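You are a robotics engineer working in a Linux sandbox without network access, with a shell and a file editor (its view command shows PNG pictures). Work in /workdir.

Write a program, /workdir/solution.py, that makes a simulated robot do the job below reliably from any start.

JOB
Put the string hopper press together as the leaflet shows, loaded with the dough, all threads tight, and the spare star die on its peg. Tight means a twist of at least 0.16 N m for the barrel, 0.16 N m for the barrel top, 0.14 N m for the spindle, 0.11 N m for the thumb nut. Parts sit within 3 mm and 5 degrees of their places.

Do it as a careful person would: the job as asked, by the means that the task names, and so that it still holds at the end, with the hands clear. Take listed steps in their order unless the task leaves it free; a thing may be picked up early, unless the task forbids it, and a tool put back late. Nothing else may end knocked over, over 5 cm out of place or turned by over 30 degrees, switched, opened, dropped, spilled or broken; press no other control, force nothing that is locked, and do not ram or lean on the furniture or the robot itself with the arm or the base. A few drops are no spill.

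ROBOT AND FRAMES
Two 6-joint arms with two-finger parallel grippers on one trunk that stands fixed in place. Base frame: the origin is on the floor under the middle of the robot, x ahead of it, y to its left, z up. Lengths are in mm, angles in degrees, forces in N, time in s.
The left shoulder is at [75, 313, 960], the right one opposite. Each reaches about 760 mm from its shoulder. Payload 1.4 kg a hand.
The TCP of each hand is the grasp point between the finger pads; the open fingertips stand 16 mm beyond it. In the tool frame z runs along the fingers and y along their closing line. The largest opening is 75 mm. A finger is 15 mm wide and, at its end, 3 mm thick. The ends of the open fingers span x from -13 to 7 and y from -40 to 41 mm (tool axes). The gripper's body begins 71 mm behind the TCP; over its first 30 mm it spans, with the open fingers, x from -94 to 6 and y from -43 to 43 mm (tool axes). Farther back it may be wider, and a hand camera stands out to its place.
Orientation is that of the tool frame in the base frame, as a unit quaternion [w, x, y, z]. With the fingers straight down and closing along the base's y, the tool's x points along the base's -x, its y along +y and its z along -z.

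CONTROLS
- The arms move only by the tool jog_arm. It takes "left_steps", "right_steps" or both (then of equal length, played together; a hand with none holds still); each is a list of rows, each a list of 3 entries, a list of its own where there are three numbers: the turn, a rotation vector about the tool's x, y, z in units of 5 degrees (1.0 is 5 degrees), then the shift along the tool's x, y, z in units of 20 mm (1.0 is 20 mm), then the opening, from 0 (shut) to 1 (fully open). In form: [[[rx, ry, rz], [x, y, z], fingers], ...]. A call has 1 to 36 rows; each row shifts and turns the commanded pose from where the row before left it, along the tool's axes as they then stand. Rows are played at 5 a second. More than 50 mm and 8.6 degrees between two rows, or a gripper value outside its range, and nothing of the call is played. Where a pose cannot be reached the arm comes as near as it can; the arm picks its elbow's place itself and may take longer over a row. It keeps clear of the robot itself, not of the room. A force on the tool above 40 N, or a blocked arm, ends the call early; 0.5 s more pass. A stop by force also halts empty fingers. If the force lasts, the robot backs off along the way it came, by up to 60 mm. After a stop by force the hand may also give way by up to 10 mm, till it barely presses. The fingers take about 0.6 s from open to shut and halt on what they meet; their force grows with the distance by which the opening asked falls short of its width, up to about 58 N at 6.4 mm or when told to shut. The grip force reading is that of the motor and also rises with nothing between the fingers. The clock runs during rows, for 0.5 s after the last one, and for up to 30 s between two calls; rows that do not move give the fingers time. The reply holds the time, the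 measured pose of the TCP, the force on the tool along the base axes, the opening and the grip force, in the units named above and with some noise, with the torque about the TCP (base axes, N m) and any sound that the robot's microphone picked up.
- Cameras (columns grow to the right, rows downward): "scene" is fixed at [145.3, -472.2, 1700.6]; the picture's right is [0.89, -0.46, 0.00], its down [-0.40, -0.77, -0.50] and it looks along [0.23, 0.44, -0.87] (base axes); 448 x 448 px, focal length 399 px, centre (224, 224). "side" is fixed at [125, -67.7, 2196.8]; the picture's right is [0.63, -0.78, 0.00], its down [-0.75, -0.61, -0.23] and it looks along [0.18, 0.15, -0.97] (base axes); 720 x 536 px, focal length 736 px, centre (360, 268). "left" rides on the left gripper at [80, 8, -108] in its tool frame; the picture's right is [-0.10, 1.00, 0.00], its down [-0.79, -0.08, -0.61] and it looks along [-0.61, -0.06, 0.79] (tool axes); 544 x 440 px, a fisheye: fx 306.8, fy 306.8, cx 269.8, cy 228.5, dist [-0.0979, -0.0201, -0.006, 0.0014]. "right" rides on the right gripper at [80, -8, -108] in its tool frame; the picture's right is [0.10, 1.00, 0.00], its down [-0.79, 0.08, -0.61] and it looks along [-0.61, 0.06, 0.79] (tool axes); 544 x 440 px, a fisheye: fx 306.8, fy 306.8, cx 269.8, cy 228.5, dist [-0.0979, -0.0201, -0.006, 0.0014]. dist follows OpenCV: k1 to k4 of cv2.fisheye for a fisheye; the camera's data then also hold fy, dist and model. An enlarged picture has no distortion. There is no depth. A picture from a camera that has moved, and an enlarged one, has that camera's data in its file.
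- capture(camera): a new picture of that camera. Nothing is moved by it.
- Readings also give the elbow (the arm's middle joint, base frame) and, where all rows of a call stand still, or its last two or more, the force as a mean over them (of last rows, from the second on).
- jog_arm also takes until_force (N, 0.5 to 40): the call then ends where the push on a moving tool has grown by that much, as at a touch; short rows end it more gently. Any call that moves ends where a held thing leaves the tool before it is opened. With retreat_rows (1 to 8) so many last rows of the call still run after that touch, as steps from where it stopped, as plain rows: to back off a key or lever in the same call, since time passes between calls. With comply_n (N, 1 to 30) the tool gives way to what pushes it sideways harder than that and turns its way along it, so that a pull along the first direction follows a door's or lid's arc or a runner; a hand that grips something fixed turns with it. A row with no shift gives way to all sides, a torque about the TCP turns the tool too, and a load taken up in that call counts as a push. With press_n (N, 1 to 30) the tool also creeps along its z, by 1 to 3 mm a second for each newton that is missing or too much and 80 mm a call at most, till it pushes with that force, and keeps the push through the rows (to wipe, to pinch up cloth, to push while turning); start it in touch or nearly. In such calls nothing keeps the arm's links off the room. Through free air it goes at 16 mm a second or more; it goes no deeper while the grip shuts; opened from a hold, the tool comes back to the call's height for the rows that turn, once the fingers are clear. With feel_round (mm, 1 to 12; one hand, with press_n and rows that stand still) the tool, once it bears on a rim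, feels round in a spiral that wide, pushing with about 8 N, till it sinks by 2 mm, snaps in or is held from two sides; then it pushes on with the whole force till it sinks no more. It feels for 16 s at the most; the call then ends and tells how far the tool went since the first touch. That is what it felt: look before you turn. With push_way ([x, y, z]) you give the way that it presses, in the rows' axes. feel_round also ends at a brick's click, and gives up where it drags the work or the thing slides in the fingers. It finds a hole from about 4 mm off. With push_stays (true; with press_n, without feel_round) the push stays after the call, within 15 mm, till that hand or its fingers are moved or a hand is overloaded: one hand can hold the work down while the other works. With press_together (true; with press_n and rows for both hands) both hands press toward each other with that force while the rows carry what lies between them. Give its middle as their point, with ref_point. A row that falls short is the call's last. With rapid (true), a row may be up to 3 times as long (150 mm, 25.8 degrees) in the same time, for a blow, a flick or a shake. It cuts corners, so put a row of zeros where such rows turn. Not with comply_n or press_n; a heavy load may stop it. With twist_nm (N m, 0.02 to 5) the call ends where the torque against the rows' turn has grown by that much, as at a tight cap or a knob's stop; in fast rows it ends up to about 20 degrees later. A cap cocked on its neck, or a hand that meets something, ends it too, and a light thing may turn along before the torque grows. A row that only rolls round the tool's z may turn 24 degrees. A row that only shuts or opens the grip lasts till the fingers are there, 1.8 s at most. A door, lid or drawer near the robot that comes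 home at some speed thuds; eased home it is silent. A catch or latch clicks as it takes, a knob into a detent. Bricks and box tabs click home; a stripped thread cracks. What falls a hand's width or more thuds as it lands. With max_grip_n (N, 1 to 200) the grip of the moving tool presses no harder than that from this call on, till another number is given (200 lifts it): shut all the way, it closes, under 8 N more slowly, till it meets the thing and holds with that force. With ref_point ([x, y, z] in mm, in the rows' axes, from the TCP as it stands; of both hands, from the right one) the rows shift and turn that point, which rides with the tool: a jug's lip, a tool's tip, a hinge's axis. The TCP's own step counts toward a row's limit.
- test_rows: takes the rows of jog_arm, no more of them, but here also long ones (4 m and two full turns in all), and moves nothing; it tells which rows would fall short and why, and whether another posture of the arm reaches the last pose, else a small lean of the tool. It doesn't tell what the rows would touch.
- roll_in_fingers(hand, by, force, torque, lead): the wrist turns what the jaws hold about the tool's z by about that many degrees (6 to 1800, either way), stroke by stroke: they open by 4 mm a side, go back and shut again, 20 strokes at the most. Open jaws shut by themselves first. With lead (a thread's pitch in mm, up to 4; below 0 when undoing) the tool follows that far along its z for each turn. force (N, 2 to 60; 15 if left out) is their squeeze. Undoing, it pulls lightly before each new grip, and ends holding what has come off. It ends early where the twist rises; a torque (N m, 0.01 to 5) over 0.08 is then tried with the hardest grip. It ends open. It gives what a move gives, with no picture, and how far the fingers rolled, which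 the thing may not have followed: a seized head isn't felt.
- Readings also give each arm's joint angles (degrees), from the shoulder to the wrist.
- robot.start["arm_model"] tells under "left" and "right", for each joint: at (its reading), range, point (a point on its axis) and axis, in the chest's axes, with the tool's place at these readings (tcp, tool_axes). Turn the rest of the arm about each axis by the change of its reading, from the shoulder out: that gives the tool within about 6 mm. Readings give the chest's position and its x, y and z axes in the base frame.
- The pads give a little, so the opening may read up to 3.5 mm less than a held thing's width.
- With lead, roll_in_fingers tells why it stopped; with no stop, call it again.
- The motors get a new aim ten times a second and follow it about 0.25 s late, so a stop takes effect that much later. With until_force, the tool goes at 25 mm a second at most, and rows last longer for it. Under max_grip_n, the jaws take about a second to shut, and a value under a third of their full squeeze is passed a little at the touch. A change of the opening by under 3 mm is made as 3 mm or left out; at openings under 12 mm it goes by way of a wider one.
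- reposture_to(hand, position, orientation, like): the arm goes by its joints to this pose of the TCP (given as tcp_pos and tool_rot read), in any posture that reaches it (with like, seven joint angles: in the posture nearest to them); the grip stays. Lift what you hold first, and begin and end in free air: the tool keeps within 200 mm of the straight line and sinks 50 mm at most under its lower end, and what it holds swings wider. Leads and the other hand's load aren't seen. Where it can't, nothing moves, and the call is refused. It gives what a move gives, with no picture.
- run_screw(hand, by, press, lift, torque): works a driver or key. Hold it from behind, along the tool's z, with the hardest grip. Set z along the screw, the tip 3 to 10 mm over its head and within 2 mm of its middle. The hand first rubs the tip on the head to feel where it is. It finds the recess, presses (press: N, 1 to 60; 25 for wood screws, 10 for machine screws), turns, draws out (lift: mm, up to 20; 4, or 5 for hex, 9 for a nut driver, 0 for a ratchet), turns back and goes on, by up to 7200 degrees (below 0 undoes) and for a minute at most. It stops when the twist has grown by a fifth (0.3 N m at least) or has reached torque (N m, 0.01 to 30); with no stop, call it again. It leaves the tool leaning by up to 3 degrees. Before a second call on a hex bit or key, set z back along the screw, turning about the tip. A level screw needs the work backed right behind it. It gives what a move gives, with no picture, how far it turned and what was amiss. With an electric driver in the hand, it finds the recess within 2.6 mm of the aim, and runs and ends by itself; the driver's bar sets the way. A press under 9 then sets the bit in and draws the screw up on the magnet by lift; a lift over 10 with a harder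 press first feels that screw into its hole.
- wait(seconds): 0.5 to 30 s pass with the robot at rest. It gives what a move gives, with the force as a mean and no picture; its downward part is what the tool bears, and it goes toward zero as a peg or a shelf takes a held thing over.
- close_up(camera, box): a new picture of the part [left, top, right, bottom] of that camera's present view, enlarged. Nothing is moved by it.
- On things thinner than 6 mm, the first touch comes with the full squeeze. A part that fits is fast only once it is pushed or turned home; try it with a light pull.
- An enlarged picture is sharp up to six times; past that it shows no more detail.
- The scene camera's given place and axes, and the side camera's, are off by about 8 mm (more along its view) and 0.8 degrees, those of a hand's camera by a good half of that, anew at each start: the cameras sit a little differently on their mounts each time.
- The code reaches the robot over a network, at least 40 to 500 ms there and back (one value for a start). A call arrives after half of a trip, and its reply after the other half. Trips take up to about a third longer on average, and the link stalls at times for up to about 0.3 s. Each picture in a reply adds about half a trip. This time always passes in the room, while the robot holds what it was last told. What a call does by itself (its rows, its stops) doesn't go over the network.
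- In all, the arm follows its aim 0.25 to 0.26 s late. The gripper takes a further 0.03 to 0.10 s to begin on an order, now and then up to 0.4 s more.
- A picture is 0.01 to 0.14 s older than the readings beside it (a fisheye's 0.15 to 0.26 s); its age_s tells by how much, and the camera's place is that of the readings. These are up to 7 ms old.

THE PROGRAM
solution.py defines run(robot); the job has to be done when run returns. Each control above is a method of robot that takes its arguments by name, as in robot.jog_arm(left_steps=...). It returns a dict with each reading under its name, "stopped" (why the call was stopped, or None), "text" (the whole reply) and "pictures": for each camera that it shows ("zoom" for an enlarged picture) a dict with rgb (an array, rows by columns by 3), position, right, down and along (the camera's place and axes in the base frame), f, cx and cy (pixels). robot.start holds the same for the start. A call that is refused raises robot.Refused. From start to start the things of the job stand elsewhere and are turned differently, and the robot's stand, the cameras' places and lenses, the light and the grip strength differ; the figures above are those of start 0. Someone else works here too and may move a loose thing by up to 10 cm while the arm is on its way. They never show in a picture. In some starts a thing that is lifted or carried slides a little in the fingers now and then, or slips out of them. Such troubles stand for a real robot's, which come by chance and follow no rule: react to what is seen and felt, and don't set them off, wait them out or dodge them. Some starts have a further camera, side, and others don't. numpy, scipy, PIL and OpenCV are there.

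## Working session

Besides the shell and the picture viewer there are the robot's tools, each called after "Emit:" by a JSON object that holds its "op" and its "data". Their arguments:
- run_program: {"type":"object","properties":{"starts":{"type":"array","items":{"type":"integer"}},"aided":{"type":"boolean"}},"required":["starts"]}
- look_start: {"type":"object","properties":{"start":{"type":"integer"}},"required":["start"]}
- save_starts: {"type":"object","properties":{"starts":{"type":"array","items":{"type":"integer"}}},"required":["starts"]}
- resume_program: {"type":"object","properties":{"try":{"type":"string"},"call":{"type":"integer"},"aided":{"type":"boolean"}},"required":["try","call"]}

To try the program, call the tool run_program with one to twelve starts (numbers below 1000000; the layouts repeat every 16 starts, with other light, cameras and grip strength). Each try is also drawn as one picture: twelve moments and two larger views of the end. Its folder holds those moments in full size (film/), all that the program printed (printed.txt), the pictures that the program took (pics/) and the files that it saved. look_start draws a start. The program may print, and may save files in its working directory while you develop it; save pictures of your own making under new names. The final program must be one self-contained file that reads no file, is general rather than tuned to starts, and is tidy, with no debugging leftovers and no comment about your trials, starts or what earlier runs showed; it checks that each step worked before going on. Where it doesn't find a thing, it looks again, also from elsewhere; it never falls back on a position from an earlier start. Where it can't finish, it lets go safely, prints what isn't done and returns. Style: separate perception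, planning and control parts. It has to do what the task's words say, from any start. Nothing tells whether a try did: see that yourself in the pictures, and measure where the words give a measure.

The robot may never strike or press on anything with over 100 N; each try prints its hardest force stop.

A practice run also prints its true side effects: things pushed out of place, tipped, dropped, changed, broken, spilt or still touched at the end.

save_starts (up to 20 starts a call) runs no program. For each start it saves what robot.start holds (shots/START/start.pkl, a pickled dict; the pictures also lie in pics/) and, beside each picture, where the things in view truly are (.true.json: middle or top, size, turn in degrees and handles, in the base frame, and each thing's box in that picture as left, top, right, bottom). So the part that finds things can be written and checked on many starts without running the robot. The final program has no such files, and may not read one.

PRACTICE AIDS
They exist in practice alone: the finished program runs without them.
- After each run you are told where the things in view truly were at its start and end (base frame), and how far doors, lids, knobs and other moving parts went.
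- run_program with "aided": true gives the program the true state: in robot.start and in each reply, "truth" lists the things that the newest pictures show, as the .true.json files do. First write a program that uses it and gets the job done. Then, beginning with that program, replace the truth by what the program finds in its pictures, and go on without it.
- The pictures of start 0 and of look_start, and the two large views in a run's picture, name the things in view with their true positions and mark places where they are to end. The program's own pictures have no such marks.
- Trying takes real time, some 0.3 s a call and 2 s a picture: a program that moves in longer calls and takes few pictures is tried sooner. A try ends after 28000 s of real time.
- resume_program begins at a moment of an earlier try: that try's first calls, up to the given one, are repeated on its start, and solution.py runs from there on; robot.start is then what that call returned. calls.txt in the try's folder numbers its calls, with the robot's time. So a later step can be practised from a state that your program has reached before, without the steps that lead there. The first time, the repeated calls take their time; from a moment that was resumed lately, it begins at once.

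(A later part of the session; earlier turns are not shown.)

```bash
cd /workdir; cat src/00_head.py src/40_plan.py
```

```text
"""Puts the string hopper press together as its leaflet shows.

Lengths are in mm, angles in degrees, forces in N. Poses are 4 x 4 matrices; a twist is a
shift followed by a rotation vector, both along the base axes.
"""

from contextlib import suppress
from copy import copy
from dataclasses import dataclass
from functools import cache, cached_property

import cv2
import numpy as np
from scipy.optimize import LinearConstraint, milp
from scipy.spatial import ConvexHull
from scipy.spatial.transform import Rotation


class Trouble(Exception):
    """A step did not work out."""


# ======================================================================
# Planning: postures, grasps and paths
# ======================================================================

STRAIGHT_ELBOW, BENT_ELBOW = 20.0, 50.0
TILTS = range(0, 50, 5)
TRAVEL_ROOM = 30.0
LONGEST_STROKE = 150.0
RISE = 15.0         # how far over its mouth a part is brought before it is lined up


def hand_pose(tip, yaw, tilt):
    """The tool's pose with the fingertips at a point, tilted from down toward the bearing yaw."""
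    axes = rotation((0, 0, yaw)) @ rotation((0, 180 - tilt, 0))
    return pose(tip - axes @ FINGERTIP, axes)


def hand_yaw(tool):
    return bearing(tool[:3, 1]) - 90


def hand_tilt(tool):
    return np.degrees(np.arctan2(tool[:3, 2] @ heading(hand_yaw(tool)), -tool[2, 2]))


def backed(tool, distance):
    """The tool's pose drawn back along its fingers."""
    return shifted(tool, -distance * tool[:3, 2])


def outward(arm, point):
    return bearing(point - arm.foot)


def reach(arm, tool, near=None, margin=3.0):
    """Joint angles for a pose of the tool that keep a margin to the limits, or None."""
    low, high = arm.chain.low + margin, arm.chain.high - margin
    low[2] = max(low[2], STRAIGHT_ELBOW + 2 * margin)
    if near is None:
        swing = np.sign(arm.chain.axes[0, 2]) * outward(arm, tool[:3, 3])
        near = np.array([swing, 35, 85, 50, 90, 0.0])
    return solve_joints(arm.forward, tool, near, low, high)


def clearance(world, arm, joints, gap, without=None, tips=True):
    """The least room between the arm with its load and the things on the table."""
    tool, _, places, _ = arm.forward(joints)
    balls = hand_balls(5 * round(gap / 5))
    balls = balls if tips else balls[balls[:, 2] < 4]
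    points = np.vstack([apply(tool, balls[:, :3]), np.linspace(places[2], places[4], 5)])
    radii = np.r_[balls[:, 3], [45] * 5]
    if arm.held and tips:
        corners = np.vstack(Group(arm.held.shapes, tool @ arm.hold).hulls())[::2]
        points, radii = np.vstack([points, corners]), np.r_[radii, np.zeros(len(corners))]
    room = min((points[:, 2] - radii).min() - world.table - TRAY_FLOOR, 60)
    for body in world.obstacles(without):
        near = np.linalg.norm(points[:, :2] - body.position[:2], axis=1) - radii < 130 + room
        if near.any():
            room = min(room, (body.distance(points[near]) - radii[near]).min())
    return room


def straight_path(arm, goal, step=15.0, whole=True):
    """Joint angles that take the hand along a straight line to a pose, or as far as it can go."""
    start, joints, path = arm.tool, arm.joints, []
    twist = difference(goal, start)
    count = 1 + int(max(norm(twist[:3]) / step, norm(twist[3:]) / 8))
    for share in np.arange(1, count + 1) / count:
        joints = reach(arm, nudged(start, share * twist), joints, margin=0.5)
        if joints is None and (whole or not path):
            raise Trouble("a pose is out of reach")
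        if joints is None:
            break
        path.append(joints)
    return path


def raised(arm, joints, height):
    """The posture with the hand lifted to a height, and drawn in if it must be."""
    tool = arm.forward(joints)[0]
    inward = -heading(outward(arm, tool[:3, 3]))
    for drawn in range(0, 200, 20):
        lifted = shifted(tool, UP * max(height - tool[2, 3], 0) + inward * drawn)
        posture = reach(arm, lifted, joints)
        if posture is not None:
            return posture
    return joints


def free_path(world, arm, goal):
    """Joint angles that lead to the goal posture over the things on the table.

    Near its two ends, which may lie close to something, the path needs less room.
    """
    gap = max(arm.gap, arm.asked_gap)
    ends = np.array([arm.forward(joints)[0][:3, 3] for joints in (arm.joints, goal)])
    rooms = np.array([clearance(world, arm, joints, gap) - 2 for joints in (arm.joints, goal)])

    def spare_room(joints):
        aside = np.linalg.norm(arm.forward(joints)[0][:2, 3] - ends[:, :2], axis=1)
        return clearance(world, arm, joints, gap) - min(TRAVEL_ROOM, *(rooms + 0.6 * aside))

    best = (-np.inf, [goal])
    for height in np.r_[0, np.arange(ends[:, 2].min() + 25, world.table + 380, 25)]:
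        path = [raised(arm, arm.joints, height), raised(arm, goal, height), goal] if height else [goal]
        spare = np.inf
        for a, b in zip([arm.joints, *path], path):
            for joints in np.linspace(a, b, 3 + int(np.abs(b - a).max() / 2.5))[1:-1]:
                if spare > best[0]:
                    spare = min(spare, spare_room(joints))
        if spare >= 0:
            return path
        best = max(best, (spare, path), key=lambda item: item[0])
    if best[0] < 12 - TRAVEL_ROOM:
        raise Trouble("there is no free way for the arm")
    return best[1]


def vantage(world, arm, point, distance, turn=0.0, tilt=10.0, roll=0.0, below=10.0):
    """A posture in which the camera sees a point from a distance, clear of the fingertips."""
    eye = arm.mount[:3, 3]
    sight = rotation((0, below, 0)) @ unit(FINGERTIP - eye)
    for more in range(0, 45, 5):
        for share in (1.0, 0.6):
            tool = hand_pose(np.zeros(3), outward(arm, point) + turn * share, tilt + more)
            tool = tool @ pose(turn=(roll * share, 0, 0))
            tool = shifted(tool, point - apply(tool, eye + sight * distance))
            joints = reach(arm, tool, margin=5)
            if joints is not None and clearance(world, arm, joints, FULL_GAP) > 40:
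                return joints
    return None


def rate_posture(world, arm, tip, yaw, tilt, gap, rise, without=None):
    """What it costs to work at a point with this hand pose, coming from rise mm above."""
    joints = reach(arm, hand_pose(tip, yaw, tilt), margin=6)
    above = joints if joints is None else reach(arm, hand_pose(tip + UP * rise, yaw, tilt), joints, 4)
    if above is None:
        return np.inf
    room = clearance(world, arm, joints, gap, without, tips=False)
    stretch = max(BENT_ELBOW - min(joints[2], above[2]), 0)
    return np.inf if room < 3 else 1.5 * max(14 - room, 0) + 0.5 * stretch


def best_yaw(world, arm, tip, yaws, *posture):
    """The cheapest of some bearings (cost, yaw) for the hand, its posture's cost included.

    Bearings that have been tried at this place cost more.
    """
    tried = np.array([yaw for place, yaw in world.tried if norm((place - tip)[:2]) < 20])
    best = (np.inf, None)
    for cost, yaw in sorted(yaws):
        cost += 8 * np.exp(-(wrap(tried - yaw) / 20) ** 2).sum()
        if cost < best[0]:
            best = min(best, (cost + rate_posture(world, arm, tip, yaw, *posture), yaw),
                       key=lambda item: item[0])
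    return best


def rate_yaws(arm, point, yaws=None):
    """These bearings, or all, each with a cost for turning the hand from straight out."""
    straight = outward(arm, point)
    yaws = straight + np.arange(-105, 106, 15) if yaws is None else yaws
    return [(0.08 * abs(wrap(yaw - straight)), yaw) for yaw in yaws]


def hover_height(kind, grip):
    """How far from its grip the hand waits before it comes down on a part."""
    return max(kind.height - grip.height + 15, 28)


def plan_seating(world, arm, kind, tilt):
    """The cost and the bearing of the hand for bringing a part to its seat."""
    tip = apply(world.stand, (*kind.seat[:2], kind.release + kind.grip.height_at(tilt)))
    if kind is HANDLE:
        square = yaw_of(world.stand @ world.fitted[SPINDLE])
        yaws = rate_yaws(arm, tip, square + np.arange(0, 360, 90))
    elif kind.pitch:
        # The hand comes wound back, with as long a first stroke before it as it can have.
        yaws = [(0.12 * (60 - back), outward(arm, tip) + back) for back in range(60, 10, -10)]
    else:
        yaws = rate_yaws(arm, tip)
    rise = RISE + kind.mouth - kind.release
    return best_yaw(world, arm, tip, yaws, tilt, kind.grip.width + 8, rise)


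def plan_grasp(world, arms, kind):
    """The arm, its tilt and its bearing for taking a part so that it can bring it to its seat."""
    frame, grip, best = world.loose[kind], kind.grip, (np.inf,)
    across = yaw_of(frame) + np.array([0, 180]) if kind is HANDLE else None
    for arm in sorted(arms, key=lambda arm: norm(arm.foot - frame[:3, 3])):
        far = 0.05 * norm((arm.foot - frame[:3, 3])[:2])
        for tilt in sorted(TILTS, key=lambda tilt: abs(tilt - kind.tilt)):
            cost = far + 0.4 * abs(tilt - kind.tilt)
            if cost < best[0]:
                cost += plan_seating(world, arm, kind, tilt)[0]
            if cost < best[0]:
                tip = apply(frame, UP * grip.height_at(tilt))
                more, yaw = best_yaw(world, arm, tip, rate_yaws(arm, tip, across), tilt,
                                     grip.opening, hover_height(kind, grip), kind)
                best = min(best, (cost + more, arm, tilt, yaw), key=lambda item: item[0])
    if best[0] == np.inf:
        raise Trouble(f"the {kind.name} cannot be reached")
    return best[1:]


def carrying_pose(arm, point, yaw):
    """The tool's pose that holds its part upright on a point, with the hand at a bearing."""
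    tool = turned(arm.tool, -lean_of(arm.tool @ arm.hold), point)
    tool = turned(tool, UP * (yaw - hand_yaw(tool)), point)
    return shifted(tool, point - (tool @ arm.hold)[:3, 3])


def stroke_range(world, arm, tool):
    """How far the hand can turn either way about the press's axis from this pose."""
    axis, limits = world.stand[:3, 3], []
    straight = wrap(outward(arm, axis) - hand_yaw(tool))
    for step in (-5, 5):
        angle, joints = straight, reach(arm, turned(tool, UP * straight, axis))
        while joints is not None and abs(angle - straight) < LONGEST_STROKE:
            joints = reach(arm, turned(tool, UP * (angle + step), axis), joints, 9)
            angle += step * (joints is not None)
        limits.append(angle)
    return limits


def plan_strokes(world, arm, tip, wanted, hover):
    """The least tilt at which the hand can turn this far about a point, and its two end bearings.

    The less it is tilted, the truer the reading of the twist.
    """
    plans, straight = [(-np.inf, 0, 0, 0)], outward(arm, tip)
    for tilt in range(10, 50, 5):
        tool = hand_pose(tip, straight, tilt)
        if reach(arm, backed(tool, hover), margin=5) is not None:
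            low, high = stroke_range(world, arm, tool)
            merit = min(high - low, wanted) - 1.5 * tilt
            plans.append((merit, tilt, straight + low, straight + high))
    _, tilt, low, high = max(plans)
    if high - low < 20:
        raise Trouble("the thread is out of reach")
    return tilt, low, high


def plan_drag(world, arms):
    """The shift over the bare table that brings the stand nearest to both arms."""
    x, length, width, corner = PLATE
    rim = np.array(slab(x, 0, 0, length, width, corner, 3))
    rim = apply(world.stand, np.vstack([np.linspace(a, b, 1 + int(norm(b - a) / 10), endpoint=False)
                                        for a, b in zip(rim, np.roll(rim, -1, 0))]))[:, :2]
    cells = np.c_[world.cells.reshape(-1, 2), np.full(world.bare.size, world.table + 6)]
    under = (world.press().distance(cells) < 14).reshape(world.bare.shape)
    bare = cv2.morphologyEx((world.bare | under).astype(np.uint8), cv2.MORPH_CLOSE, np.ones((2, 2)))
    room = cv2.distanceTransform(bare, cv2.DIST_L2, 5) * world.CELL

    def room_at(shift):
        places = (rim + shift - world.cells[0, 0]) / world.CELL
        return pick_pixels(room, places[:, ::-1]).min()

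    def cost(shift):
        ring = world.stand[:2, 3] + shift
        far = {side: norm(ring - arm.foot[:2]) for side, arm in arms.items()}
        return max(far["right"], far["left"] - 40, 400) + 0.05 * norm(shift)

    shifts = [np.array([dx, dy], float) for dx in range(-260, 1, 10) for dy in range(-120, 121, 10)]
    for shift in sorted(shifts, key=cost):
        if cost(shift) > cost(np.zeros(2)) - 15:
            break
        if all(room_at(shift * share) >= 8 + 10 * min(2 * share, 1) for share in np.linspace(1, 0.1, 10)):
            return np.r_[shift, 0]
    return None
```

```bash
cd /workdir; cat src/50_arm.py
```

```text
# ======================================================================
# Control: one arm with its hand and camera
# ======================================================================

ROW_SHIFT, ROW_TURN, MOST_ROWS = 48.0, 8.4, 36
# The joints trail their orders: by their friction (degrees), and by their load (N m a degree).
FRICTION = np.array([0.3, 0.75, 0.6, 0.45, 0.4, 0.38])
STIFFNESS = np.array([1.4, 1.4, 1.4, 0.175, 0.175, 0.175])
SHOULDER, WRIST = 1, [3, 4]
JOINT_PACE = 6.0        # degrees a row that a joint can keep up with
JOINT_NOISE, TOOL_NOISE = 0.04, np.array([0.07, 0.07, 0.07, 0.06, 0.06, 0.06])


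def tool_reading(reply, side):
    w, x, y, z = reply[f"{side}_tool_rot"]
    return pose(reply[f"{side}_tcp_pos"], Rotation.from_quat((x, y, z, w)).as_matrix())


def check(stopped):
    if stopped:
        raise Trouble(f"a move was stopped: {stopped}")


class Arm:
    """Drives an arm by joint angles as they read, and knows where that puts its hand."""

    def __init__(self, robot, side, reckoner):
        self.robot, self.side, self.reckoner = robot, side, reckoner
        self.chain = reckoner.chains[side]
        self.lens = robot.start["pictures"][side]
        self.mount = inverse(tool_reading(robot.start, side)) @ camera_pose(self.lens)
        self.given_eye = self.mount[:3, 3]
        self.joints = self.read_joints(robot.start)
        self.order = self.joints.copy()
        self.gap = self.asked_gap = min(robot.start[f"{side}_finger_gap"], FULL_GAP)
        self.play, self.twist = np.zeros(6), 0.0
        self.held = None                        # the part in the hand
        self.first_hold = self.hold = None      # its pose in tool axes, as taken and as last seen
        self.source = None                      # where it was taken from, and the hand's bearing
        self.mishaps = 0                        # how often it has failed to go in since

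    # Where the hand is

    def read_joints(self, reply):
        """The joint angles, made finer by the reading of the tool's pose."""
        joints = np.array(reply[f"{self.side}_joint angles"], float)[self.chain.used]
        tool, rates, _ = self.chain.forward(joints)
        miss = difference(tool_reading(reply, self.side), tool)
        spread = rates @ rates.T + np.diag(TOOL_NOISE / JOINT_NOISE) ** 2
        return joints + rates.T @ np.linalg.solve(spread, miss)

    def forward(self, joints):
        return self.reckoner.forward(self.side, joints, self.play)

    @property
    def tool(self):
        return self.forward(self.joints)[0]

    @property
    def foot(self):
        return self.chain.points[0]

    def load(self):
        """The held part where it is now."""
        return Group(held_shapes(self.held, round(self.gap, 1)), self.tool @ self.hold)

    def lead(self, joints, force=(0, 0, 0)):
        """How far the orders must lead the joints to bear the held part and to exert a force."""
        levers = np.degrees(self.chain.forward(joints)[1][:3]) / 1000
        return (force + UP * (self.held.weight if self.held else 0.0)) @ levers / STIFFNESS

    @property
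    def ease(self):
        """The orders under which the joints stay where they are, with no strain."""
        return self.joints + self.lead(self.joints)

    # Its camera

    def place_view(self, view):
        view.pose = self.tool @ self.mount
        view.screens = [Group(hand_shapes(self.gap), self.tool)]
        if self.held:
            view.screens.append(self.load())
        return view

    def frame(self, points):
        """The box in the camera's picture that takes in these points, if enlarging it pays."""
        lens = View(self.lens, self.tool @ self.mount)
        size = (lens.width, lens.height)
        pixels = np.clip(lens.project(points), 0, size)
        half = max(np.ptp(pixels, axis=0).max() / 2, 45)
        middle = (pixels.min(0) + pixels.max(0)) / 2
        if half < 150 and norm(middle - lens.centre) + half < 270:
            return [int(c) for c in np.clip([middle - half, middle + half], 0, size).ravel()]
        return None

    def look(self, points=None):
        """The camera's whole picture, or an enlarged one of these points, with the arm at rest."""
        for _ in range(3):
            corners = None if points is None else self.frame(points)
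            if corners:
                view = View(self.robot.close_up(camera=self.side, box=corners)["pictures"]["zoom"])
            else:
                view = View(self.robot.capture(camera=self.side)["pictures"][self.side])
            if norm(apply(self.chain.forward(self.joints)[0], self.given_eye) - view.eye) < 2.5:
                break
            self.note(self.robot.wait(seconds=0.5))
        return self.place_view(view)

    # Its motions

    def rows_between(self, last, order):
        """The rows from one joint order to the next, each after the order that it ends at."""
        step = inverse(self.chain.forward(last)[0]) @ self.chain.forward(order)[0]
        turn, shift = rotation_vector(step), step[:3, 3]
        if norm(shift) > ROW_SHIFT or norm(turn) > ROW_TURN:
            middle = (last + order) / 2
            return self.rows_between(last, middle) + self.rows_between(middle, order)
        return [(order, [(turn / 5).tolist(), (shift / 20).tolist(), self.asked_gap / FULL_GAP])]

    def send(self, orders, rest=2, **options):
        """Plays joint orders, a row each, and then rests. Returns why it was stopped, if so."""
        orders = np.clip([*orders, *[orders[-1]] * rest], self.chain.low + 3, self.chain.high - 3)
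        rows = [row for pair in zip([self.order, *orders], orders) for row in self.rows_between(*pair)]
        while rows:
            batch, rows = rows[:MOST_ROWS], rows[MOST_ROWS:]
            steps = {f"{self.side}_steps": [row for _, row in batch]}
            reply = self.robot.jog_arm(**steps, **options)
            self.order = batch[-1][0]
            self.note(reply)
            if reply["stopped"] or "out of reach" in reply["text"]:
                self.order = self.joints.copy()
                self.renew_order()
                return reply["stopped"] or "out of reach"
        return None

    def renew_order(self):
        """Sets the robot's aim to where the arm is.

        Rows only change the aim, so it is known less well after a stop or after many of them.
        """
        order = self.ease
        tool = self.chain.forward(order)[0]
        x, y, z, w = Rotation.from_matrix(tool[:3, :3]).as_quat()
        like = np.zeros(7)
        like[self.chain.used] = order
        with suppress(self.robot.Refused):
            reply = self.robot.reposture_to(hand=self.side, position=tool[:3, 3].tolist(),
                                            orientation=[w, x, y, z], like=like.tolist())
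            self.order = order
            self.note(reply)

    def note(self, reply):
        before, self.joints = self.joints, self.read_joints(reply)
        self.gap = reply[f"{self.side}_finger_gap"]
        self.twist = reply[f"{self.side}_moment"][2]
        moved = self.joints - before
        pull = np.tanh((self.order - self.ease) / 0.15)
        self.play += (pull - self.play) * ramp(np.abs(moved), 0.1, 0.4)
        self.reckoner.note_motion(self.side, np.abs(moved).max())

    def follow(self, path, speed=35.0, turning=7.0, **options):
        """Goes through these joint angles, leading the joints by what friction holds back.

        speed and turning are the most for one row.
        """
        path = np.array([self.joints, *path])
        tools = [self.chain.forward(joints)[0] for joints in path]
        steps = np.array([difference(b, a) for a, b in zip(tools, tools[1:])])
        lengths = np.max([np.linalg.norm(steps[:, :3], axis=1) / speed,
                          np.linalg.norm(steps[:, 3:], axis=1) / turning,
                          np.abs(np.diff(path, axis=0)).max(1) / JOINT_PACE], 0) + 1e-6
        ends = np.r_[0, np.cumsum(lengths)]
        count = int(ends[-1]) + 3
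        pace = np.minimum(np.minimum(np.arange(count) + 1, count - np.arange(count)), 3)
        marks = np.cumsum(pace) / pace.sum() * ends[-1]
        legs = np.diff(path, axis=0)[np.clip(np.searchsorted(ends, marks) - 1, 0, len(steps) - 1)]
        ways = np.tanh(legs / 0.4)
        stations = np.array([np.interp(marks, ends, column) for column in path.T]).T
        leads = np.array([self.lead(joints) for joints in stations])
        return self.send(stations + leads + FRICTION * ways, **options)

    def pull(self, path, force):
        """Drags what is gripped through these joint angles; force is a first guess of the drag.

        Ends early if the thing begins to creep out of the fingers.
        """
        strain = self.lead(self.joints, force) + FRICTION * np.tanh((path[0] - self.joints) / 0.4)
        widest = self.gap
        for joints in path:
            stopped = self.send(np.linspace(self.order, joints + strain, 3)[1:], rest=1)
            widest = max(widest, self.gap)
            if stopped or self.gap < widest - 0.9:
                break
            strain = strain + 0.6 * (joints - self.joints)
        self.send(np.linspace(self.order, self.ease, 4)[1:])

    def relax(self):
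        """Takes the strain off the joints, so that they stay where they are."""
        if self.gap > self.asked_gap + 2:
            self.send([self.ease], rest=0)
        else:
            self.renew_order()

    def miss(self, goal, tip):
        """The twist that brings a point of the hand (tool axes) to where the tool's goal puts it."""
        tool = self.tool
        return carry_twist(tool[:3, 3], apply(tool, tip)) @ difference(goal, tool)

    def rates(self, tip):
        """The twist of a point of the hand (tool axes) for a degree of each joint."""
        tool, rates = self.forward(self.joints)[:2]
        return carry_twist(tool[:3, 3], apply(tool, tip)) @ rates

    def correction(self, goal, tip, across, height, lean):
        """The change of as few joints as will bring a point of the hand near enough to its goal."""
        miss, rates, change = self.miss(goal, tip), self.rates(tip), np.zeros(6)
        if norm(miss[:2]) > 5 + across or abs(miss[2]) > 4 + height or norm(miss[3:]) > lean:
            change = np.linalg.solve(rates, miss)
        elif abs(miss[2]) > height:
            change[[SHOULDER, *WRIST]] = np.linalg.solve(rates[:3, [SHOULDER, *WRIST]], miss[:3])
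        elif norm(miss[:2]) > across:
            change[WRIST] = np.linalg.solve(rates[:2, WRIST], miss[:2])
        return change / max(np.abs(change).max() / JOINT_PACE, 1)

    def settle(self, goal, tip, across=0.5, height=1.5, lean=1.5, rounds=12):
        """Brings a point of the hand to its goal in small steps.

        A joint that sticks is led further each time.
        """
        extra, last = np.zeros(6), np.ones(6)
        for count in range(rounds + 1):
            change = self.correction(goal, tip, across, height, lean)
            if count == rounds or not change.any():
                break
            way = np.sign(change) * (np.abs(change) > 0.15 * min(across, 1))
            extra, before = extra * (way == last), self.joints
            order = self.ease + change * np.abs(way) + way * (0.7 * FRICTION + extra)
            check(self.send([np.where((way == 0) & (last == 0), self.order, order)], rest=1))
            stuck = np.abs(self.joints - before) < 0.5 * np.abs(change)
            extra, last = (extra + np.maximum(0.3 * FRICTION, 0.15)) * stuck, way
        if count:
            self.relax()

    def sinking(self, tip):
        """How a point of the hand moves for a millimetre's descent by the shoulder alone, and
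        the degrees which that takes."""
        way = self.rates(tip)[:3, SHOULDER]
        return way / -way[2], 1 / -way[2]

    def sink(self, depth):
        """Lowers the hand by the shoulder alone: the other joints stick, so it stays in line."""
        turn = depth * self.sinking(FINGERTIP)[1]
        first, last = self.ease, self.ease
        last[SHOULDER] += turn + np.sign(turn) * FRICTION[SHOULDER]
        return self.send(np.linspace(first, last, 2 + int(norm(last - first) / 0.25)))

    def swing(self, tools, push=0.0, **options):
        """Goes through poses that lie a row apart, bearing down with a force."""
        path = [self.joints]
        for tool in tools:
            path.append(reach(self, tool, path[-1], margin=0.5))
            if path[-1] is None:
                raise Trouble("a pose is out of reach")
        ways = np.tanh(np.diff(path[1:], axis=0) / 0.4)
        return self.send([joints + self.lead(joints, -UP * push) + FRICTION * way
                          for joints, way in zip(path[2:], ways)], **options)

    def set_gap(self, gap, squeeze=None):
        self.asked_gap = float(np.clip(gap, 0, FULL_GAP))
        self.send([self.order], **({"max_grip_n": squeeze} if squeeze else {}))

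    def close(self, grip):
        """Closes the fingers on a part. Tells if they feel it."""
        self.set_gap(grip.width - grip.bite, grip.squeeze)
        return self.feels(grip)

    def feels(self, grip):
        return self.asked_gap + 2 < self.gap < grip.width + 2.5
```

```bash
cd /workdir; cat src/60_job.py
```

```text
# ======================================================================
# Control: the job
# ======================================================================

# Looks at the stand from which an arm learns its errors: distance, turn, tilt and roll.
LESSONS = ((290, 0, 10, 0), (250, 55, 5, 0), (330, 25, 30, 12), (250, -55, 5, 0),
           (330, -25, 30, -12), (220, 0, 20, 0))
# Places to look for parts from: ahead, aside of the stand's first place, and the hand's turn.
SURVEY_SPOTS = ((470, 265, 0), (470, 200, 25), (520, 320, -25), (380, 265, 0), (400, 60, 0))
# The tray on which each part is looked for first.
TRAYS = {kind: "left" if kind in (STAR_DIE, BRASS_DIE, DOUGH, TOP) else "right" for kind in PARTS}
ATTEMPTS = 6
DRAG = 11.0             # about what it takes to slide the stand
SCREW_PUSH = 2.0
LAST_STRETCH = 45.0     # the end of a thread, which is turned in small steps
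FIRM_TWIST = 1.8 * max(kind.tight for kind in PARTS)


class Job:
    def __init__(self, robot):
        self.robot = robot
        chest = pose(robot.start["chest position"])
        reckoner = Reckoner({side: Chain(robot.start["arm_model"][side], chest) for side in SIDES})
        self.arms = {side: Arm(robot, side, reckoner) for side in SIDES}
        self.world = World(reckoner)
        self.middle = 0.0       # the y of the stand as it was found, between the two trays
        self.parked = set()
        self.working = self.arms[SIDES[0]]      # the arm that has moved last

    # Getting about

    def travel(self, arm, joints):
        """Takes the arm through free air to a posture."""
        if joints is None:
            raise Trouble("a pose is out of reach")
        self.parked.discard(arm)
        self.working = arm
        arm.relax()
        check(arm.follow(free_path(self.world, arm, joints)))

    @staticmethod
    def slide(arm, goal, speed=12.0, whole=True):
        """Takes the hand straight to a pose."""
        check(arm.follow(straight_path(arm, goal, whole=whole), speed))

    def park(self, arm):
        yaw = 25 * np.sign(arm.foot[1])
        tip = arm.foot * (1, 1, 0) + 270 * heading(yaw) + UP * (self.world.table + 230)
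        if arm not in self.parked:
            self.travel(arm, reach(arm, hand_pose(tip, yaw, 10)))
            self.parked.add(arm)

    def make_room(self, arm):
        """Takes the other arm out of this one's way."""
        for other in self.arms.values():
            if other is not arm:
                self.park(other)

    def nearer_arm(self):
        return min(self.arms.values(), key=lambda arm: norm(arm.foot - self.world.stand[:3, 3]))

    def back_out(self, arm, distance=30.0):
        """Draws the open hand back along its fingers."""
        self.slide(arm, backed(arm.tool, distance), whole=False)

    # Getting to know the table

    def spot_stand(self):
        """Finds the stand roughly, in the pictures at hand or else from new places."""
        world, pictures = self.world, self.robot.start["pictures"]
        frame = world.find_stand(
            *(View(picture) for name, picture in pictures.items() if name not in SIDES),
            *(arm.place_view(View(pictures[side])) for side, arm in self.arms.items()))
        for arm in self.arms.values():
            if frame is None:
                self.travel(arm, vantage(world, arm, np.array([480, 0, world.table]), 400))
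                frame = world.find_stand(arm.look())
                self.park(arm)
        if frame is None:
            raise Trouble("the stand is not to be seen")
        world.reckoner.put_stand(frame)

    def see_press(self, arm, points, doubted=None, slide=4.0):
        """Looks at the press and corrects the hand's pose by it, searching for it if need be."""
        world = self.world
        view = arm.look(points if not arm.held else np.vstack([points, *arm.load().hulls()]))
        if arm.held and not fit_hold(arm, view, [world.press()]):
            raise Trouble(f"the {arm.held.name} is not to be seen in the hand")
        if world.fix_hand(arm, view, doubted, slide):
            return view
        view = arm.look() if view.dist is None else view
        if world.fix_hand(arm, view, doubted, slide, world.find_stand(view)):
            return view
        raise Trouble("the stand is not to be seen")

    def learn_arm(self, arm):
        """Looks at the stand from several sides, which shows the arm's and the camera's errors."""
        world, mounted, learnt = self.world, False, 0
        fingers = np.vstack([finger_cut(i, FULL_GAP, side) for i in (0, 1) for side in (-1, 1)])
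        arm.asked_gap = FULL_GAP
        self.make_room(arm)
        for distance, *stance in LESSONS:
            with suppress(Trouble):
                plate = apply(world.stand, (PLATE[0], 0, 30))
                self.travel(arm, vantage(world, arm, plate, distance, *stance))
                mounted = mounted or fit_camera_mount(arm, arm.look(apply(arm.tool, 1.2 * fingers)))
                if mounted and not learnt:
                    view = arm.look()
                    world.fix_hand(arm, view, slide=20, guess=world.find_stand(view))
                if mounted:
                    self.see_press(arm, np.vstack(world.press().hulls()), slide=8 if learnt > 2 else 20)
                    learnt += 1
        if learnt < 3:
            raise Trouble(f"the {arm.side} arm could not be measured")

    def survey(self, arm, kinds):
        """Looks over the table from one place after another till these parts are found."""
        world, side = self.world, np.sign(arm.foot[1])
        for x, y, turn in SURVEY_SPOTS:
            point = np.array([x, self.middle + side * y, world.table])
            joints = vantage(world, arm, point, 370, side * turn, tilt=5, below=24)
            if joints is not None:
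                self.travel(arm, joints)
                view = arm.look()
                world.map_bare_table(view)
                world.find_parts(view)
                if all(map(world.knows, kinds)):
                    return

    def look_round(self, arm):
        """Looks at the table before the stand, and at the tray on this arm's side."""
        world = self.world
        self.travel(arm, vantage(world, arm, world.stand[:3, 3] - (110, 0, 0), 370, 0, 0, 0, 20))
        world.map_bare_table(arm.look())
        self.survey(arm, [kind for kind in PARTS if TRAYS[kind] == arm.side])

    def prepare(self):
        self.persist("to find the stand", self.spot_stand)
        self.middle = self.world.stand[1, 3]
        for arm in self.arms.values():
            self.persist(f"to measure the {arm.side} arm", self.learn_arm, arm)
            self.persist("to find the parts", self.look_round, arm)

    def hover_over_ring(self, arm):
        """Brings the open hand over the stand's ring. Returns its bearing and its tilt."""
        world = self.world
        for _ in range(3):
            tip = apply(world.stand, UP * STAND.grip.height)
            yaws = rate_yaws(arm, tip)
            _, yaw, tilt = min(((*best_yaw(world, arm, tip, yaws, tilt, FULL_GAP, 35), tilt)
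                                for tilt in TILTS[2:]), key=lambda item: item[0])
            if yaw is None:
                raise Trouble("the stand cannot be reached")
            self.travel(arm, reach(arm, hand_pose(tip + UP * 30, yaw, tilt)))
            self.see_press(arm, around(tip, 70))
            if norm(apply(world.stand, UP * STAND.grip.height) - tip) < 10:
                return yaw, tilt
        raise Trouble("the stand is not where it was")

    def drag_stand(self):
        """Takes the stand by its ring and slides it over the table."""
        world, arm = self.world, self.nearer_arm()
        arm.asked_gap = FULL_GAP
        self.make_room(arm)
        yaw, tilt = self.hover_over_ring(arm)
        shift = plan_drag(world, self.arms)
        if shift is None:
            return
        # The fingers reach round the ring a little, so that the pull wedges it between them.
        behind = -8 * heading(yaw) * (heading(yaw) @ unit(shift))
        goal = hand_pose(apply(world.stand, UP * STAND.grip.height) + behind, yaw, tilt)
        self.slide(arm, shifted(goal, UP * 6))
        arm.settle(goal, FINGERTIP, across=2, height=1.5)
        if arm.close(STAND.grip):
            grasp = inverse(arm.tool) @ world.stand
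            path = straight_path(arm, shifted(arm.tool, shift), 18, whole=False)
            arm.pull(path, DRAG * unit(shift))
            world.reckoner.put_stand(arm.tool @ grasp)
        arm.set_gap(FULL_GAP)
        self.back_out(arm, 40)
        self.see_press(arm, around(apply(world.stand, UP * 40), 90), slide=8)

    def draw_stand_near(self):
        """Slides the stand toward the robot, where both hands can work on it from above."""
        with suppress(Trouble):
            for _ in range(4):
                if plan_drag(self.world, self.arms) is not None:
                    self.persist("to slide the stand", self.drag_stand)

    # Taking a part

    def see_part(self, arm, kind, slide=10.0):
        points = np.vstack(Group(kind.shapes, self.world.loose[kind]).hulls())
        view = arm.look(np.vstack([points + slide + 3, points - slide - 3]))
        if not self.world.fix_part(view, kind, slide):
            self.world.refute(kind)
            raise Trouble(f"the {kind.name} is not where it was")

    def locate(self, kind):
        """Searches the table for a part, on its own tray first."""
        for arm in sorted(self.arms.values(), key=lambda arm: arm.side != TRAYS[kind]):
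            if not self.world.knows(kind):
                self.make_room(arm)
                self.survey(arm, [kind])
        if kind not in self.world.loose:
            raise Trouble(f"the {kind.name} is not to be seen")

    def take(self, kind):
        """Picks a part up with the arm that suits it best."""
        world, grip, hover = self.world, kind.grip, hover_height(kind, kind.grip)
        arm, tilt, yaw = plan_grasp(world, self.arms.values(), kind)
        world.tried.append((world.loose[kind][:3, 3], yaw))

        def grasp(above=0.0):
            frame = world.loose[kind]
            across = yaw + wrap(yaw_of(frame) - yaw, 180) if kind is HANDLE else yaw
            return hand_pose(apply(frame, UP * (grip.height_at(tilt) + above)), across, tilt)

        self.make_room(arm)
        arm.asked_gap = grip.opening
        self.travel(arm, reach(arm, grasp(hover)))
        self.see_part(arm, kind)
        arm.settle(grasp(hover), FINGERTIP, across=3, height=8, lean=3)
        self.slide(arm, grasp(1.0))
        for _ in range(3):
            arm.settle(grasp(), FINGERTIP, across=1.3, height=grip.leeway, rounds=8)
            self.see_part(arm, kind, slide=3)
            miss = arm.miss(grasp(), FINGERTIP)
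            if norm(miss[:2]) < 2.0 and abs(miss[2]) < grip.leeway + 0.5:
                break
        if not arm.close(grip):
            raise Trouble(f"the fingers did not close on the {kind.name}")
        arm.source = world.remove(kind), hand_yaw(arm.tool)
        hold = inverse(arm.tool) @ pose(arm.source[0][:3, 3], UP * hand_yaw(arm.tool))
        hold[1, 3] -= apply(hold, UP * grip.height)[1]
        arm.held, arm.hold, arm.first_hold, arm.mishaps = kind, hold, hold, 0
        self.slide(arm, shifted(arm.tool, UP * (35 if kind.holder else 18)))

    def put_back(self, arm):
        """Sets the held part down where it was taken from."""
        if not arm.held:
            return
        kind, (frame, yaw) = arm.held, arm.source
        self.travel(arm, reach(arm, carrying_pose(arm, frame[:3, 3] + UP * 35, yaw)))
        for level in (26, 1) if kind.holder else (6, 1):
            goal = carrying_pose(arm, frame[:3, 3] + UP * level, yaw)
            self.slide(arm, goal, speed=6)
            arm.settle(goal, arm.hold[:3, 3], across=0.8, rounds=8)
        self.world.restore(kind, frame)
        self.let_go(arm)

    def let_go(self, arm):
        width, arm.held = arm.held.grip.width, None
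        arm.set_gap(width + 10)
        self.back_out(arm)

    # Bringing it to its seat

    def over_seat(self, kind, level):
        """The point over a part's seat at this height from the table."""
        return apply(self.world.stand, (*kind.seat[:2], level))

    def level(self, arm):
        """The height of the held part's underside from the table."""
        return arm.load().position[2] - self.world.table

    def bring(self, arm):
        """Carries the part to some way over its mouth. Returns the hand's bearing there."""
        world, kind = self.world, arm.held
        tilt = hand_tilt(carrying_pose(arm, arm.load().position, hand_yaw(arm.tool)))
        for _ in range(3):
            point = self.over_seat(kind, kind.mouth + RISE)
            yaw = plan_seating(world, arm, kind, tilt)[1]
            if yaw is None:
                break
            self.travel(arm, reach(arm, carrying_pose(arm, point, yaw)))
            self.see_press(arm, around(self.over_seat(kind, kind.mouth - 20), 70))
            if norm(self.over_seat(kind, kind.mouth + RISE) - point) < 8:
                world.tried.append((point, yaw))
                return yaw
        raise Trouble(f"the {kind.name} cannot be brought to its place")

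    def line_up(self, arm, yaw, mouth, above=4.0, falling=False):
        """Holds the part so that sinking, or falling, takes it to a mouth. Tells if it is so."""
        kind = arm.held

        def goal(level):
            way = -UP if falling else arm.sinking(arm.hold[:3, 3])[0]
            return carrying_pose(arm, self.over_seat(kind, mouth) - way * (level - mouth), yaw)

        if abs(self.level(arm) - mouth - above) > 3:
            self.slide(arm, goal(mouth + above + 1))
        for _ in range(5):
            arm.settle(goal(mouth + above), arm.hold[:3, 3], across=2.5, height=1.8, rounds=6)
            level = max(self.level(arm), mouth + 1)
            arm.settle(goal(level), arm.hold[:3, 3], 0.75 * kind.play, 3, 3, rounds=8)
            self.see_press(arm, around(self.over_seat(kind, mouth), 50), slide=0)
            miss = arm.miss(goal(self.level(arm)), arm.hold[:3, 3])
            if norm(miss[:2]) < kind.play or (self.level(arm) < mouth - 1 and not falling):
                return True
        return False

    def enter(self, arm, yaw, mouth, depth):
        """Lowers the part by some depth into or over a mouth, again and again till it goes."""
        kind = arm.held
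        for turn in (0, 0, 4, -4, 8, -8):
            self.line_up(arm, yaw + turn, mouth)
            check(arm.sink(self.level(arm) - mouth + depth + 1.5))
            self.see_press(arm, around(self.over_seat(kind, mouth), 50), slide=0)
            if self.level(arm) < mouth - 0.45 * depth:
                return
            check(arm.sink(-4))
        raise Trouble(f"the {kind.name} does not go in")

    def put_in(self, arm, yaw):
        """Takes the part from over its mouth down to where it is let go or its thread begins."""
        kind = arm.held
        if kind is BRASS_DIE:
            # The fingers cannot follow it into its recess, so it falls the last little way.
            over_tips = (arm.load().position - apply(arm.tool, FINGERTIP))[2]
            if not self.line_up(arm, yaw, kind.mouth + max(over_tips, 0), 2.5, falling=True):
                raise Trouble(f"the {kind.name} does not come to rest over its recess")
            return
        self.enter(arm, yaw, kind.mouth, min(kind.mouth - kind.release, 6))
        if kind is HANDLE:
            self.enter(arm, yaw, SQUARE_MOUTH, SQUARE_MOUTH - kind.release)
        elif self.level(arm) > kind.release + 2.5:
            point = self.over_seat(kind, kind.release)
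            self.slide(arm, carrying_pose(arm, point, hand_yaw(arm.tool)), speed=6)

    def place(self, arm):
        """Puts the held part in, starts its thread if it has one, and lets go."""
        world, kind = self.world, arm.held
        self.put_in(arm, self.bring(arm))
        level = self.start_thread(arm) if kind.pitch else kind.seat[2]
        facing = yaw_of(inverse(world.stand) @ arm.load().pose)
        world.fitted[kind] = upright(*kind.seat[:2], level, facing)
        self.let_go(arm)

    def confirm(self, arm, kind):
        """Looks whether a part that was let go lies in its seat, from other sides if in doubt."""
        world, point, places = self.world, self.over_seat(kind, kind.release), []
        for turn in (None, 30, -30):
            with suppress(Trouble):
                if turn:
                    self.travel(arm, vantage(world, arm, point, 240, turn, below=6))
                place, seated = world.find_in_seat(self.see_press(arm, around(point, 60), kind), kind)
                if seated:
                    return
                places.append(place)
        if not places:
            raise Trouble("the press is not to be seen")
        self.doubt(kind, places)

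    def doubt(self, kind, miss):
        del self.world.fitted[kind]
        raise Trouble(f"the {kind.name} is not in its seat")

    # Threads

    def turn(self, arm, aim, angle, pitch=0.0, push=0.0, **options):
        """Turns the hand about the press's axis, from the pose it aims at, along a thread.

        Returns the new aim and the angle that was turned, which is less after a stop.
        """
        def screwed(by):
            return shifted(turned(aim, UP * by, self.world.stand[:3, 3]), UP * by * pitch / 360)

        angles = np.linspace(0, angle, 2 + int(abs(angle) / 8))
        if arm.swing([screwed(by) for by in angles], push, **options):
            angle = angle / 2 + wrap(hand_yaw(arm.tool) - hand_yaw(aim) - angle / 2)
        return screwed(angle), angle

    def start_thread(self, arm):
        """Gives the held part its first stroke. Returns the height at which that leaves it."""
        kind = arm.held
        aim = carrying_pose(arm, self.over_seat(kind, kind.release), hand_yaw(arm.tool))
        stroke = max(stroke_range(self.world, arm, aim)[0], -LONGEST_STROKE)
        angle = self.turn(arm, aim, stroke, kind.pitch, SCREW_PUSH, twist_nm=0.15)[1]
        if not arm.feels(kind.grip) or angle > 0.5 * stroke:
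            raise Trouble(f"the {kind.name} does not take its thread")
        arm.relax()
        return kind.release + angle * kind.pitch / 360

    def grip_point(self, kind):
        return apply(self.world.stand @ self.world.fitted[kind], UP * kind.twirl.height)

    def see_thread(self, arm, kind):
        view = self.see_press(arm, around(self.grip_point(kind) - UP * 20, 60), kind)
        if not self.world.fix_height(view, kind):
            self.doubt(kind, None)

    def wind(self, arm, kind, yaw, tilt):
        """Turns the open hand round a part on its thread to a bearing."""
        tip = self.grip_point(kind) + UP * 3 * (kind is NUT)
        now = hand_yaw(arm.tool), hand_tilt(arm.tool)
        straight = outward(arm, tip)
        change = np.array([wrap(yaw - straight) - wrap(now[0] - straight), tilt - now[1]])
        shares = np.linspace(0, 1, 2 + int(norm(change) / 8))
        check(arm.swing([hand_pose(tip, *(now + share * change)) for share in shares]))

    def grip_anew(self, arm, kind, yaw, tilt, look):
        """Winds the open hand back and grips a part on its thread."""
        arm.relax()
        self.wind(arm, kind, yaw, tilt)
        if look:
            self.see_thread(arm, kind)
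        arm.settle(hand_pose(self.grip_point(kind), yaw, tilt), FINGERTIP, across=2.5,
                   height=kind.twirl.leeway + 1, lean=3, rounds=4)
        if not arm.close(kind.twirl):
            raise Trouble(f"the fingers did not close on the {kind.name}")

    def tighten(self, arm, kind, stroke, idle):
        """Turns on in small steps till the twist is firm, or as firm as grip and stand allow.

        idle is what the twist reads in free turning. Tells if the part is tight.
        """
        aim, twists = arm.tool, [0.0]
        while stroke < 0:
            aim, angle = self.turn(arm, aim, -4 if twists[-1] < 0.06 else -2, kind.pitch)
            stroke -= min(angle, -1)
            twists.append(arm.twist - idle)
            reached = np.convolve(twists, (0.5, 0.5), "valid")
            yielding = len(reached) > 8 and reached[-6:].max() < reached[:-6].max() + 0.02
            if reached[-1] > FIRM_TWIST or (yielding and reached.max() > 1.3 * kind.tight):
                self.turn(arm, aim, 1.5, kind.pitch)
                return True
        return False

    def run_down(self, arm, kind, running, tightening):
        """Turns a part down its thread stroke by stroke, and tightens it.

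        Each of the two kinds of stroke has a tilt and two end bearings.
        """
        frame, idle = self.world.fitted[kind], []
        for count in range(60):
            left = (frame[2, 3] - kind.seat[2]) * 360 / kind.pitch - LAST_STRETCH
            tilt, low, high = running if left > 10 else tightening
            if left <= 10:
                high = min(high, (low + high) / 2 + 40)
            self.grip_anew(arm, kind, high, tilt, look=count % 4 == 3)
            tight = False
            if left > 10:
                stroke = max(low - high, -left)
                angle = self.turn(arm, arm.tool, stroke, kind.pitch, twist_nm=0.15)[1]
                frame[2, 3] += angle * kind.pitch / 360
                if angle == stroke:
                    idle.append(arm.twist)
            else:
                tight = self.tighten(arm, kind, low - high, np.median(idle or [0.08]))
            arm.set_gap(kind.twirl.width + 14)
            if tight:
                frame[2, 3] = kind.seat[2]
                return
        raise Trouble(f"the {kind.name} does not get tight")

    def screw_home(self, kind):
        """Screws a part that has taken its thread home with the nearer arm."""
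        world, arm, hover = self.world, self.nearer_arm(), hover_height(kind, kind.twirl)
        running, tightening = (plan_strokes(world, arm, self.grip_point(kind), wanted, hover)
                               for wanted in (180, 60))
        stance = outward(arm, self.grip_point(kind)), running[0]
        self.make_room(arm)
        arm.asked_gap = kind.twirl.opening
        self.travel(arm, reach(arm, backed(hand_pose(self.grip_point(kind), *stance), hover)))
        self.see_thread(arm, kind)
        self.slide(arm, hand_pose(self.grip_point(kind) + UP * 2, *stance))
        self.run_down(arm, kind, running, tightening)
        self.wind(arm, kind, *stance)
        self.back_out(arm, 20)
        self.confirm(arm, kind)
        if kind is SPINDLE:
            world.fix_square(arm.look(around(self.over_seat(kind, HANDLE.seat[2]), 25)))
        with suppress(Trouble):
            self.back_out(arm, hover - 15)

    # The job as a whole

    def step_back(self, arm):
        """Brings the hand into free air after a mishap. A part that is still held stays so."""
        if arm in self.parked:
            return
        arm.relax()
        if arm.held and not arm.feels(arm.held.grip):
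            arm.held = None
        with suppress(Trouble):
            if arm.held:
                arm.mishaps += 1
                rise = np.clip(arm.held.mouth + 10 - self.level(arm), 5, 50)
                self.slide(arm, shifted(arm.tool, UP * rise), whole=False)
            else:
                arm.set_gap(max(arm.asked_gap, arm.gap + 10))
                self.back_out(arm)

    def persist(self, aim, step, *arguments):
        """Does a step, and after a mishap does it again."""
        for attempt in range(1, ATTEMPTS + 1):
            try:
                return step(*arguments)
            except (Trouble, self.robot.Refused) as trouble:
                print(f"Attempt {attempt} {aim} failed: {trouble}.")
                self.step_back(self.working)
        raise Trouble(f"it was not possible {aim}")

    def get_hold_of(self, kind):
        """Returns the arm that holds a part. After two mishaps the part is taken anew."""
        if self.working.mishaps > 1:
            self.put_back(self.working)
        if not self.working.held:
            if kind not in self.world.loose:
                self.locate(kind)
            self.take(kind)
        return self.working

    def fit(self, kind):
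        """Fits one part, going on from wherever a mishap has left it."""
        if kind not in self.world.fitted:
            self.place(self.get_hold_of(kind))
        if kind.pitch:
            self.screw_home(kind)
        else:
            self.confirm(self.working, kind)

    def withdraw(self):
        """Sets down what is still held, and takes the hands clear."""
        with suppress(Trouble):
            self.persist("to set a part down", self.put_back, self.working)
        for arm in (self.working, *self.arms.values()):
            with suppress(Trouble):
                self.persist("to take a hand clear", self.park, arm)


def run(robot):
    job, open_parts = Job(robot), list(PARTS)
    try:
        job.prepare()
        job.draw_stand_near()
        while open_parts:
            job.world.tried.clear()
            job.persist(f"to fit the {open_parts[0].name}", job.fit, open_parts[0])
            del open_parts[0]
        print("The press is together, and the star die is on its peg.")
    except Trouble as trouble:
        print(f"Stopped: {trouble}. Not done:", ", ".join(kind.name for kind in open_parts))
    job.withdraw()
```

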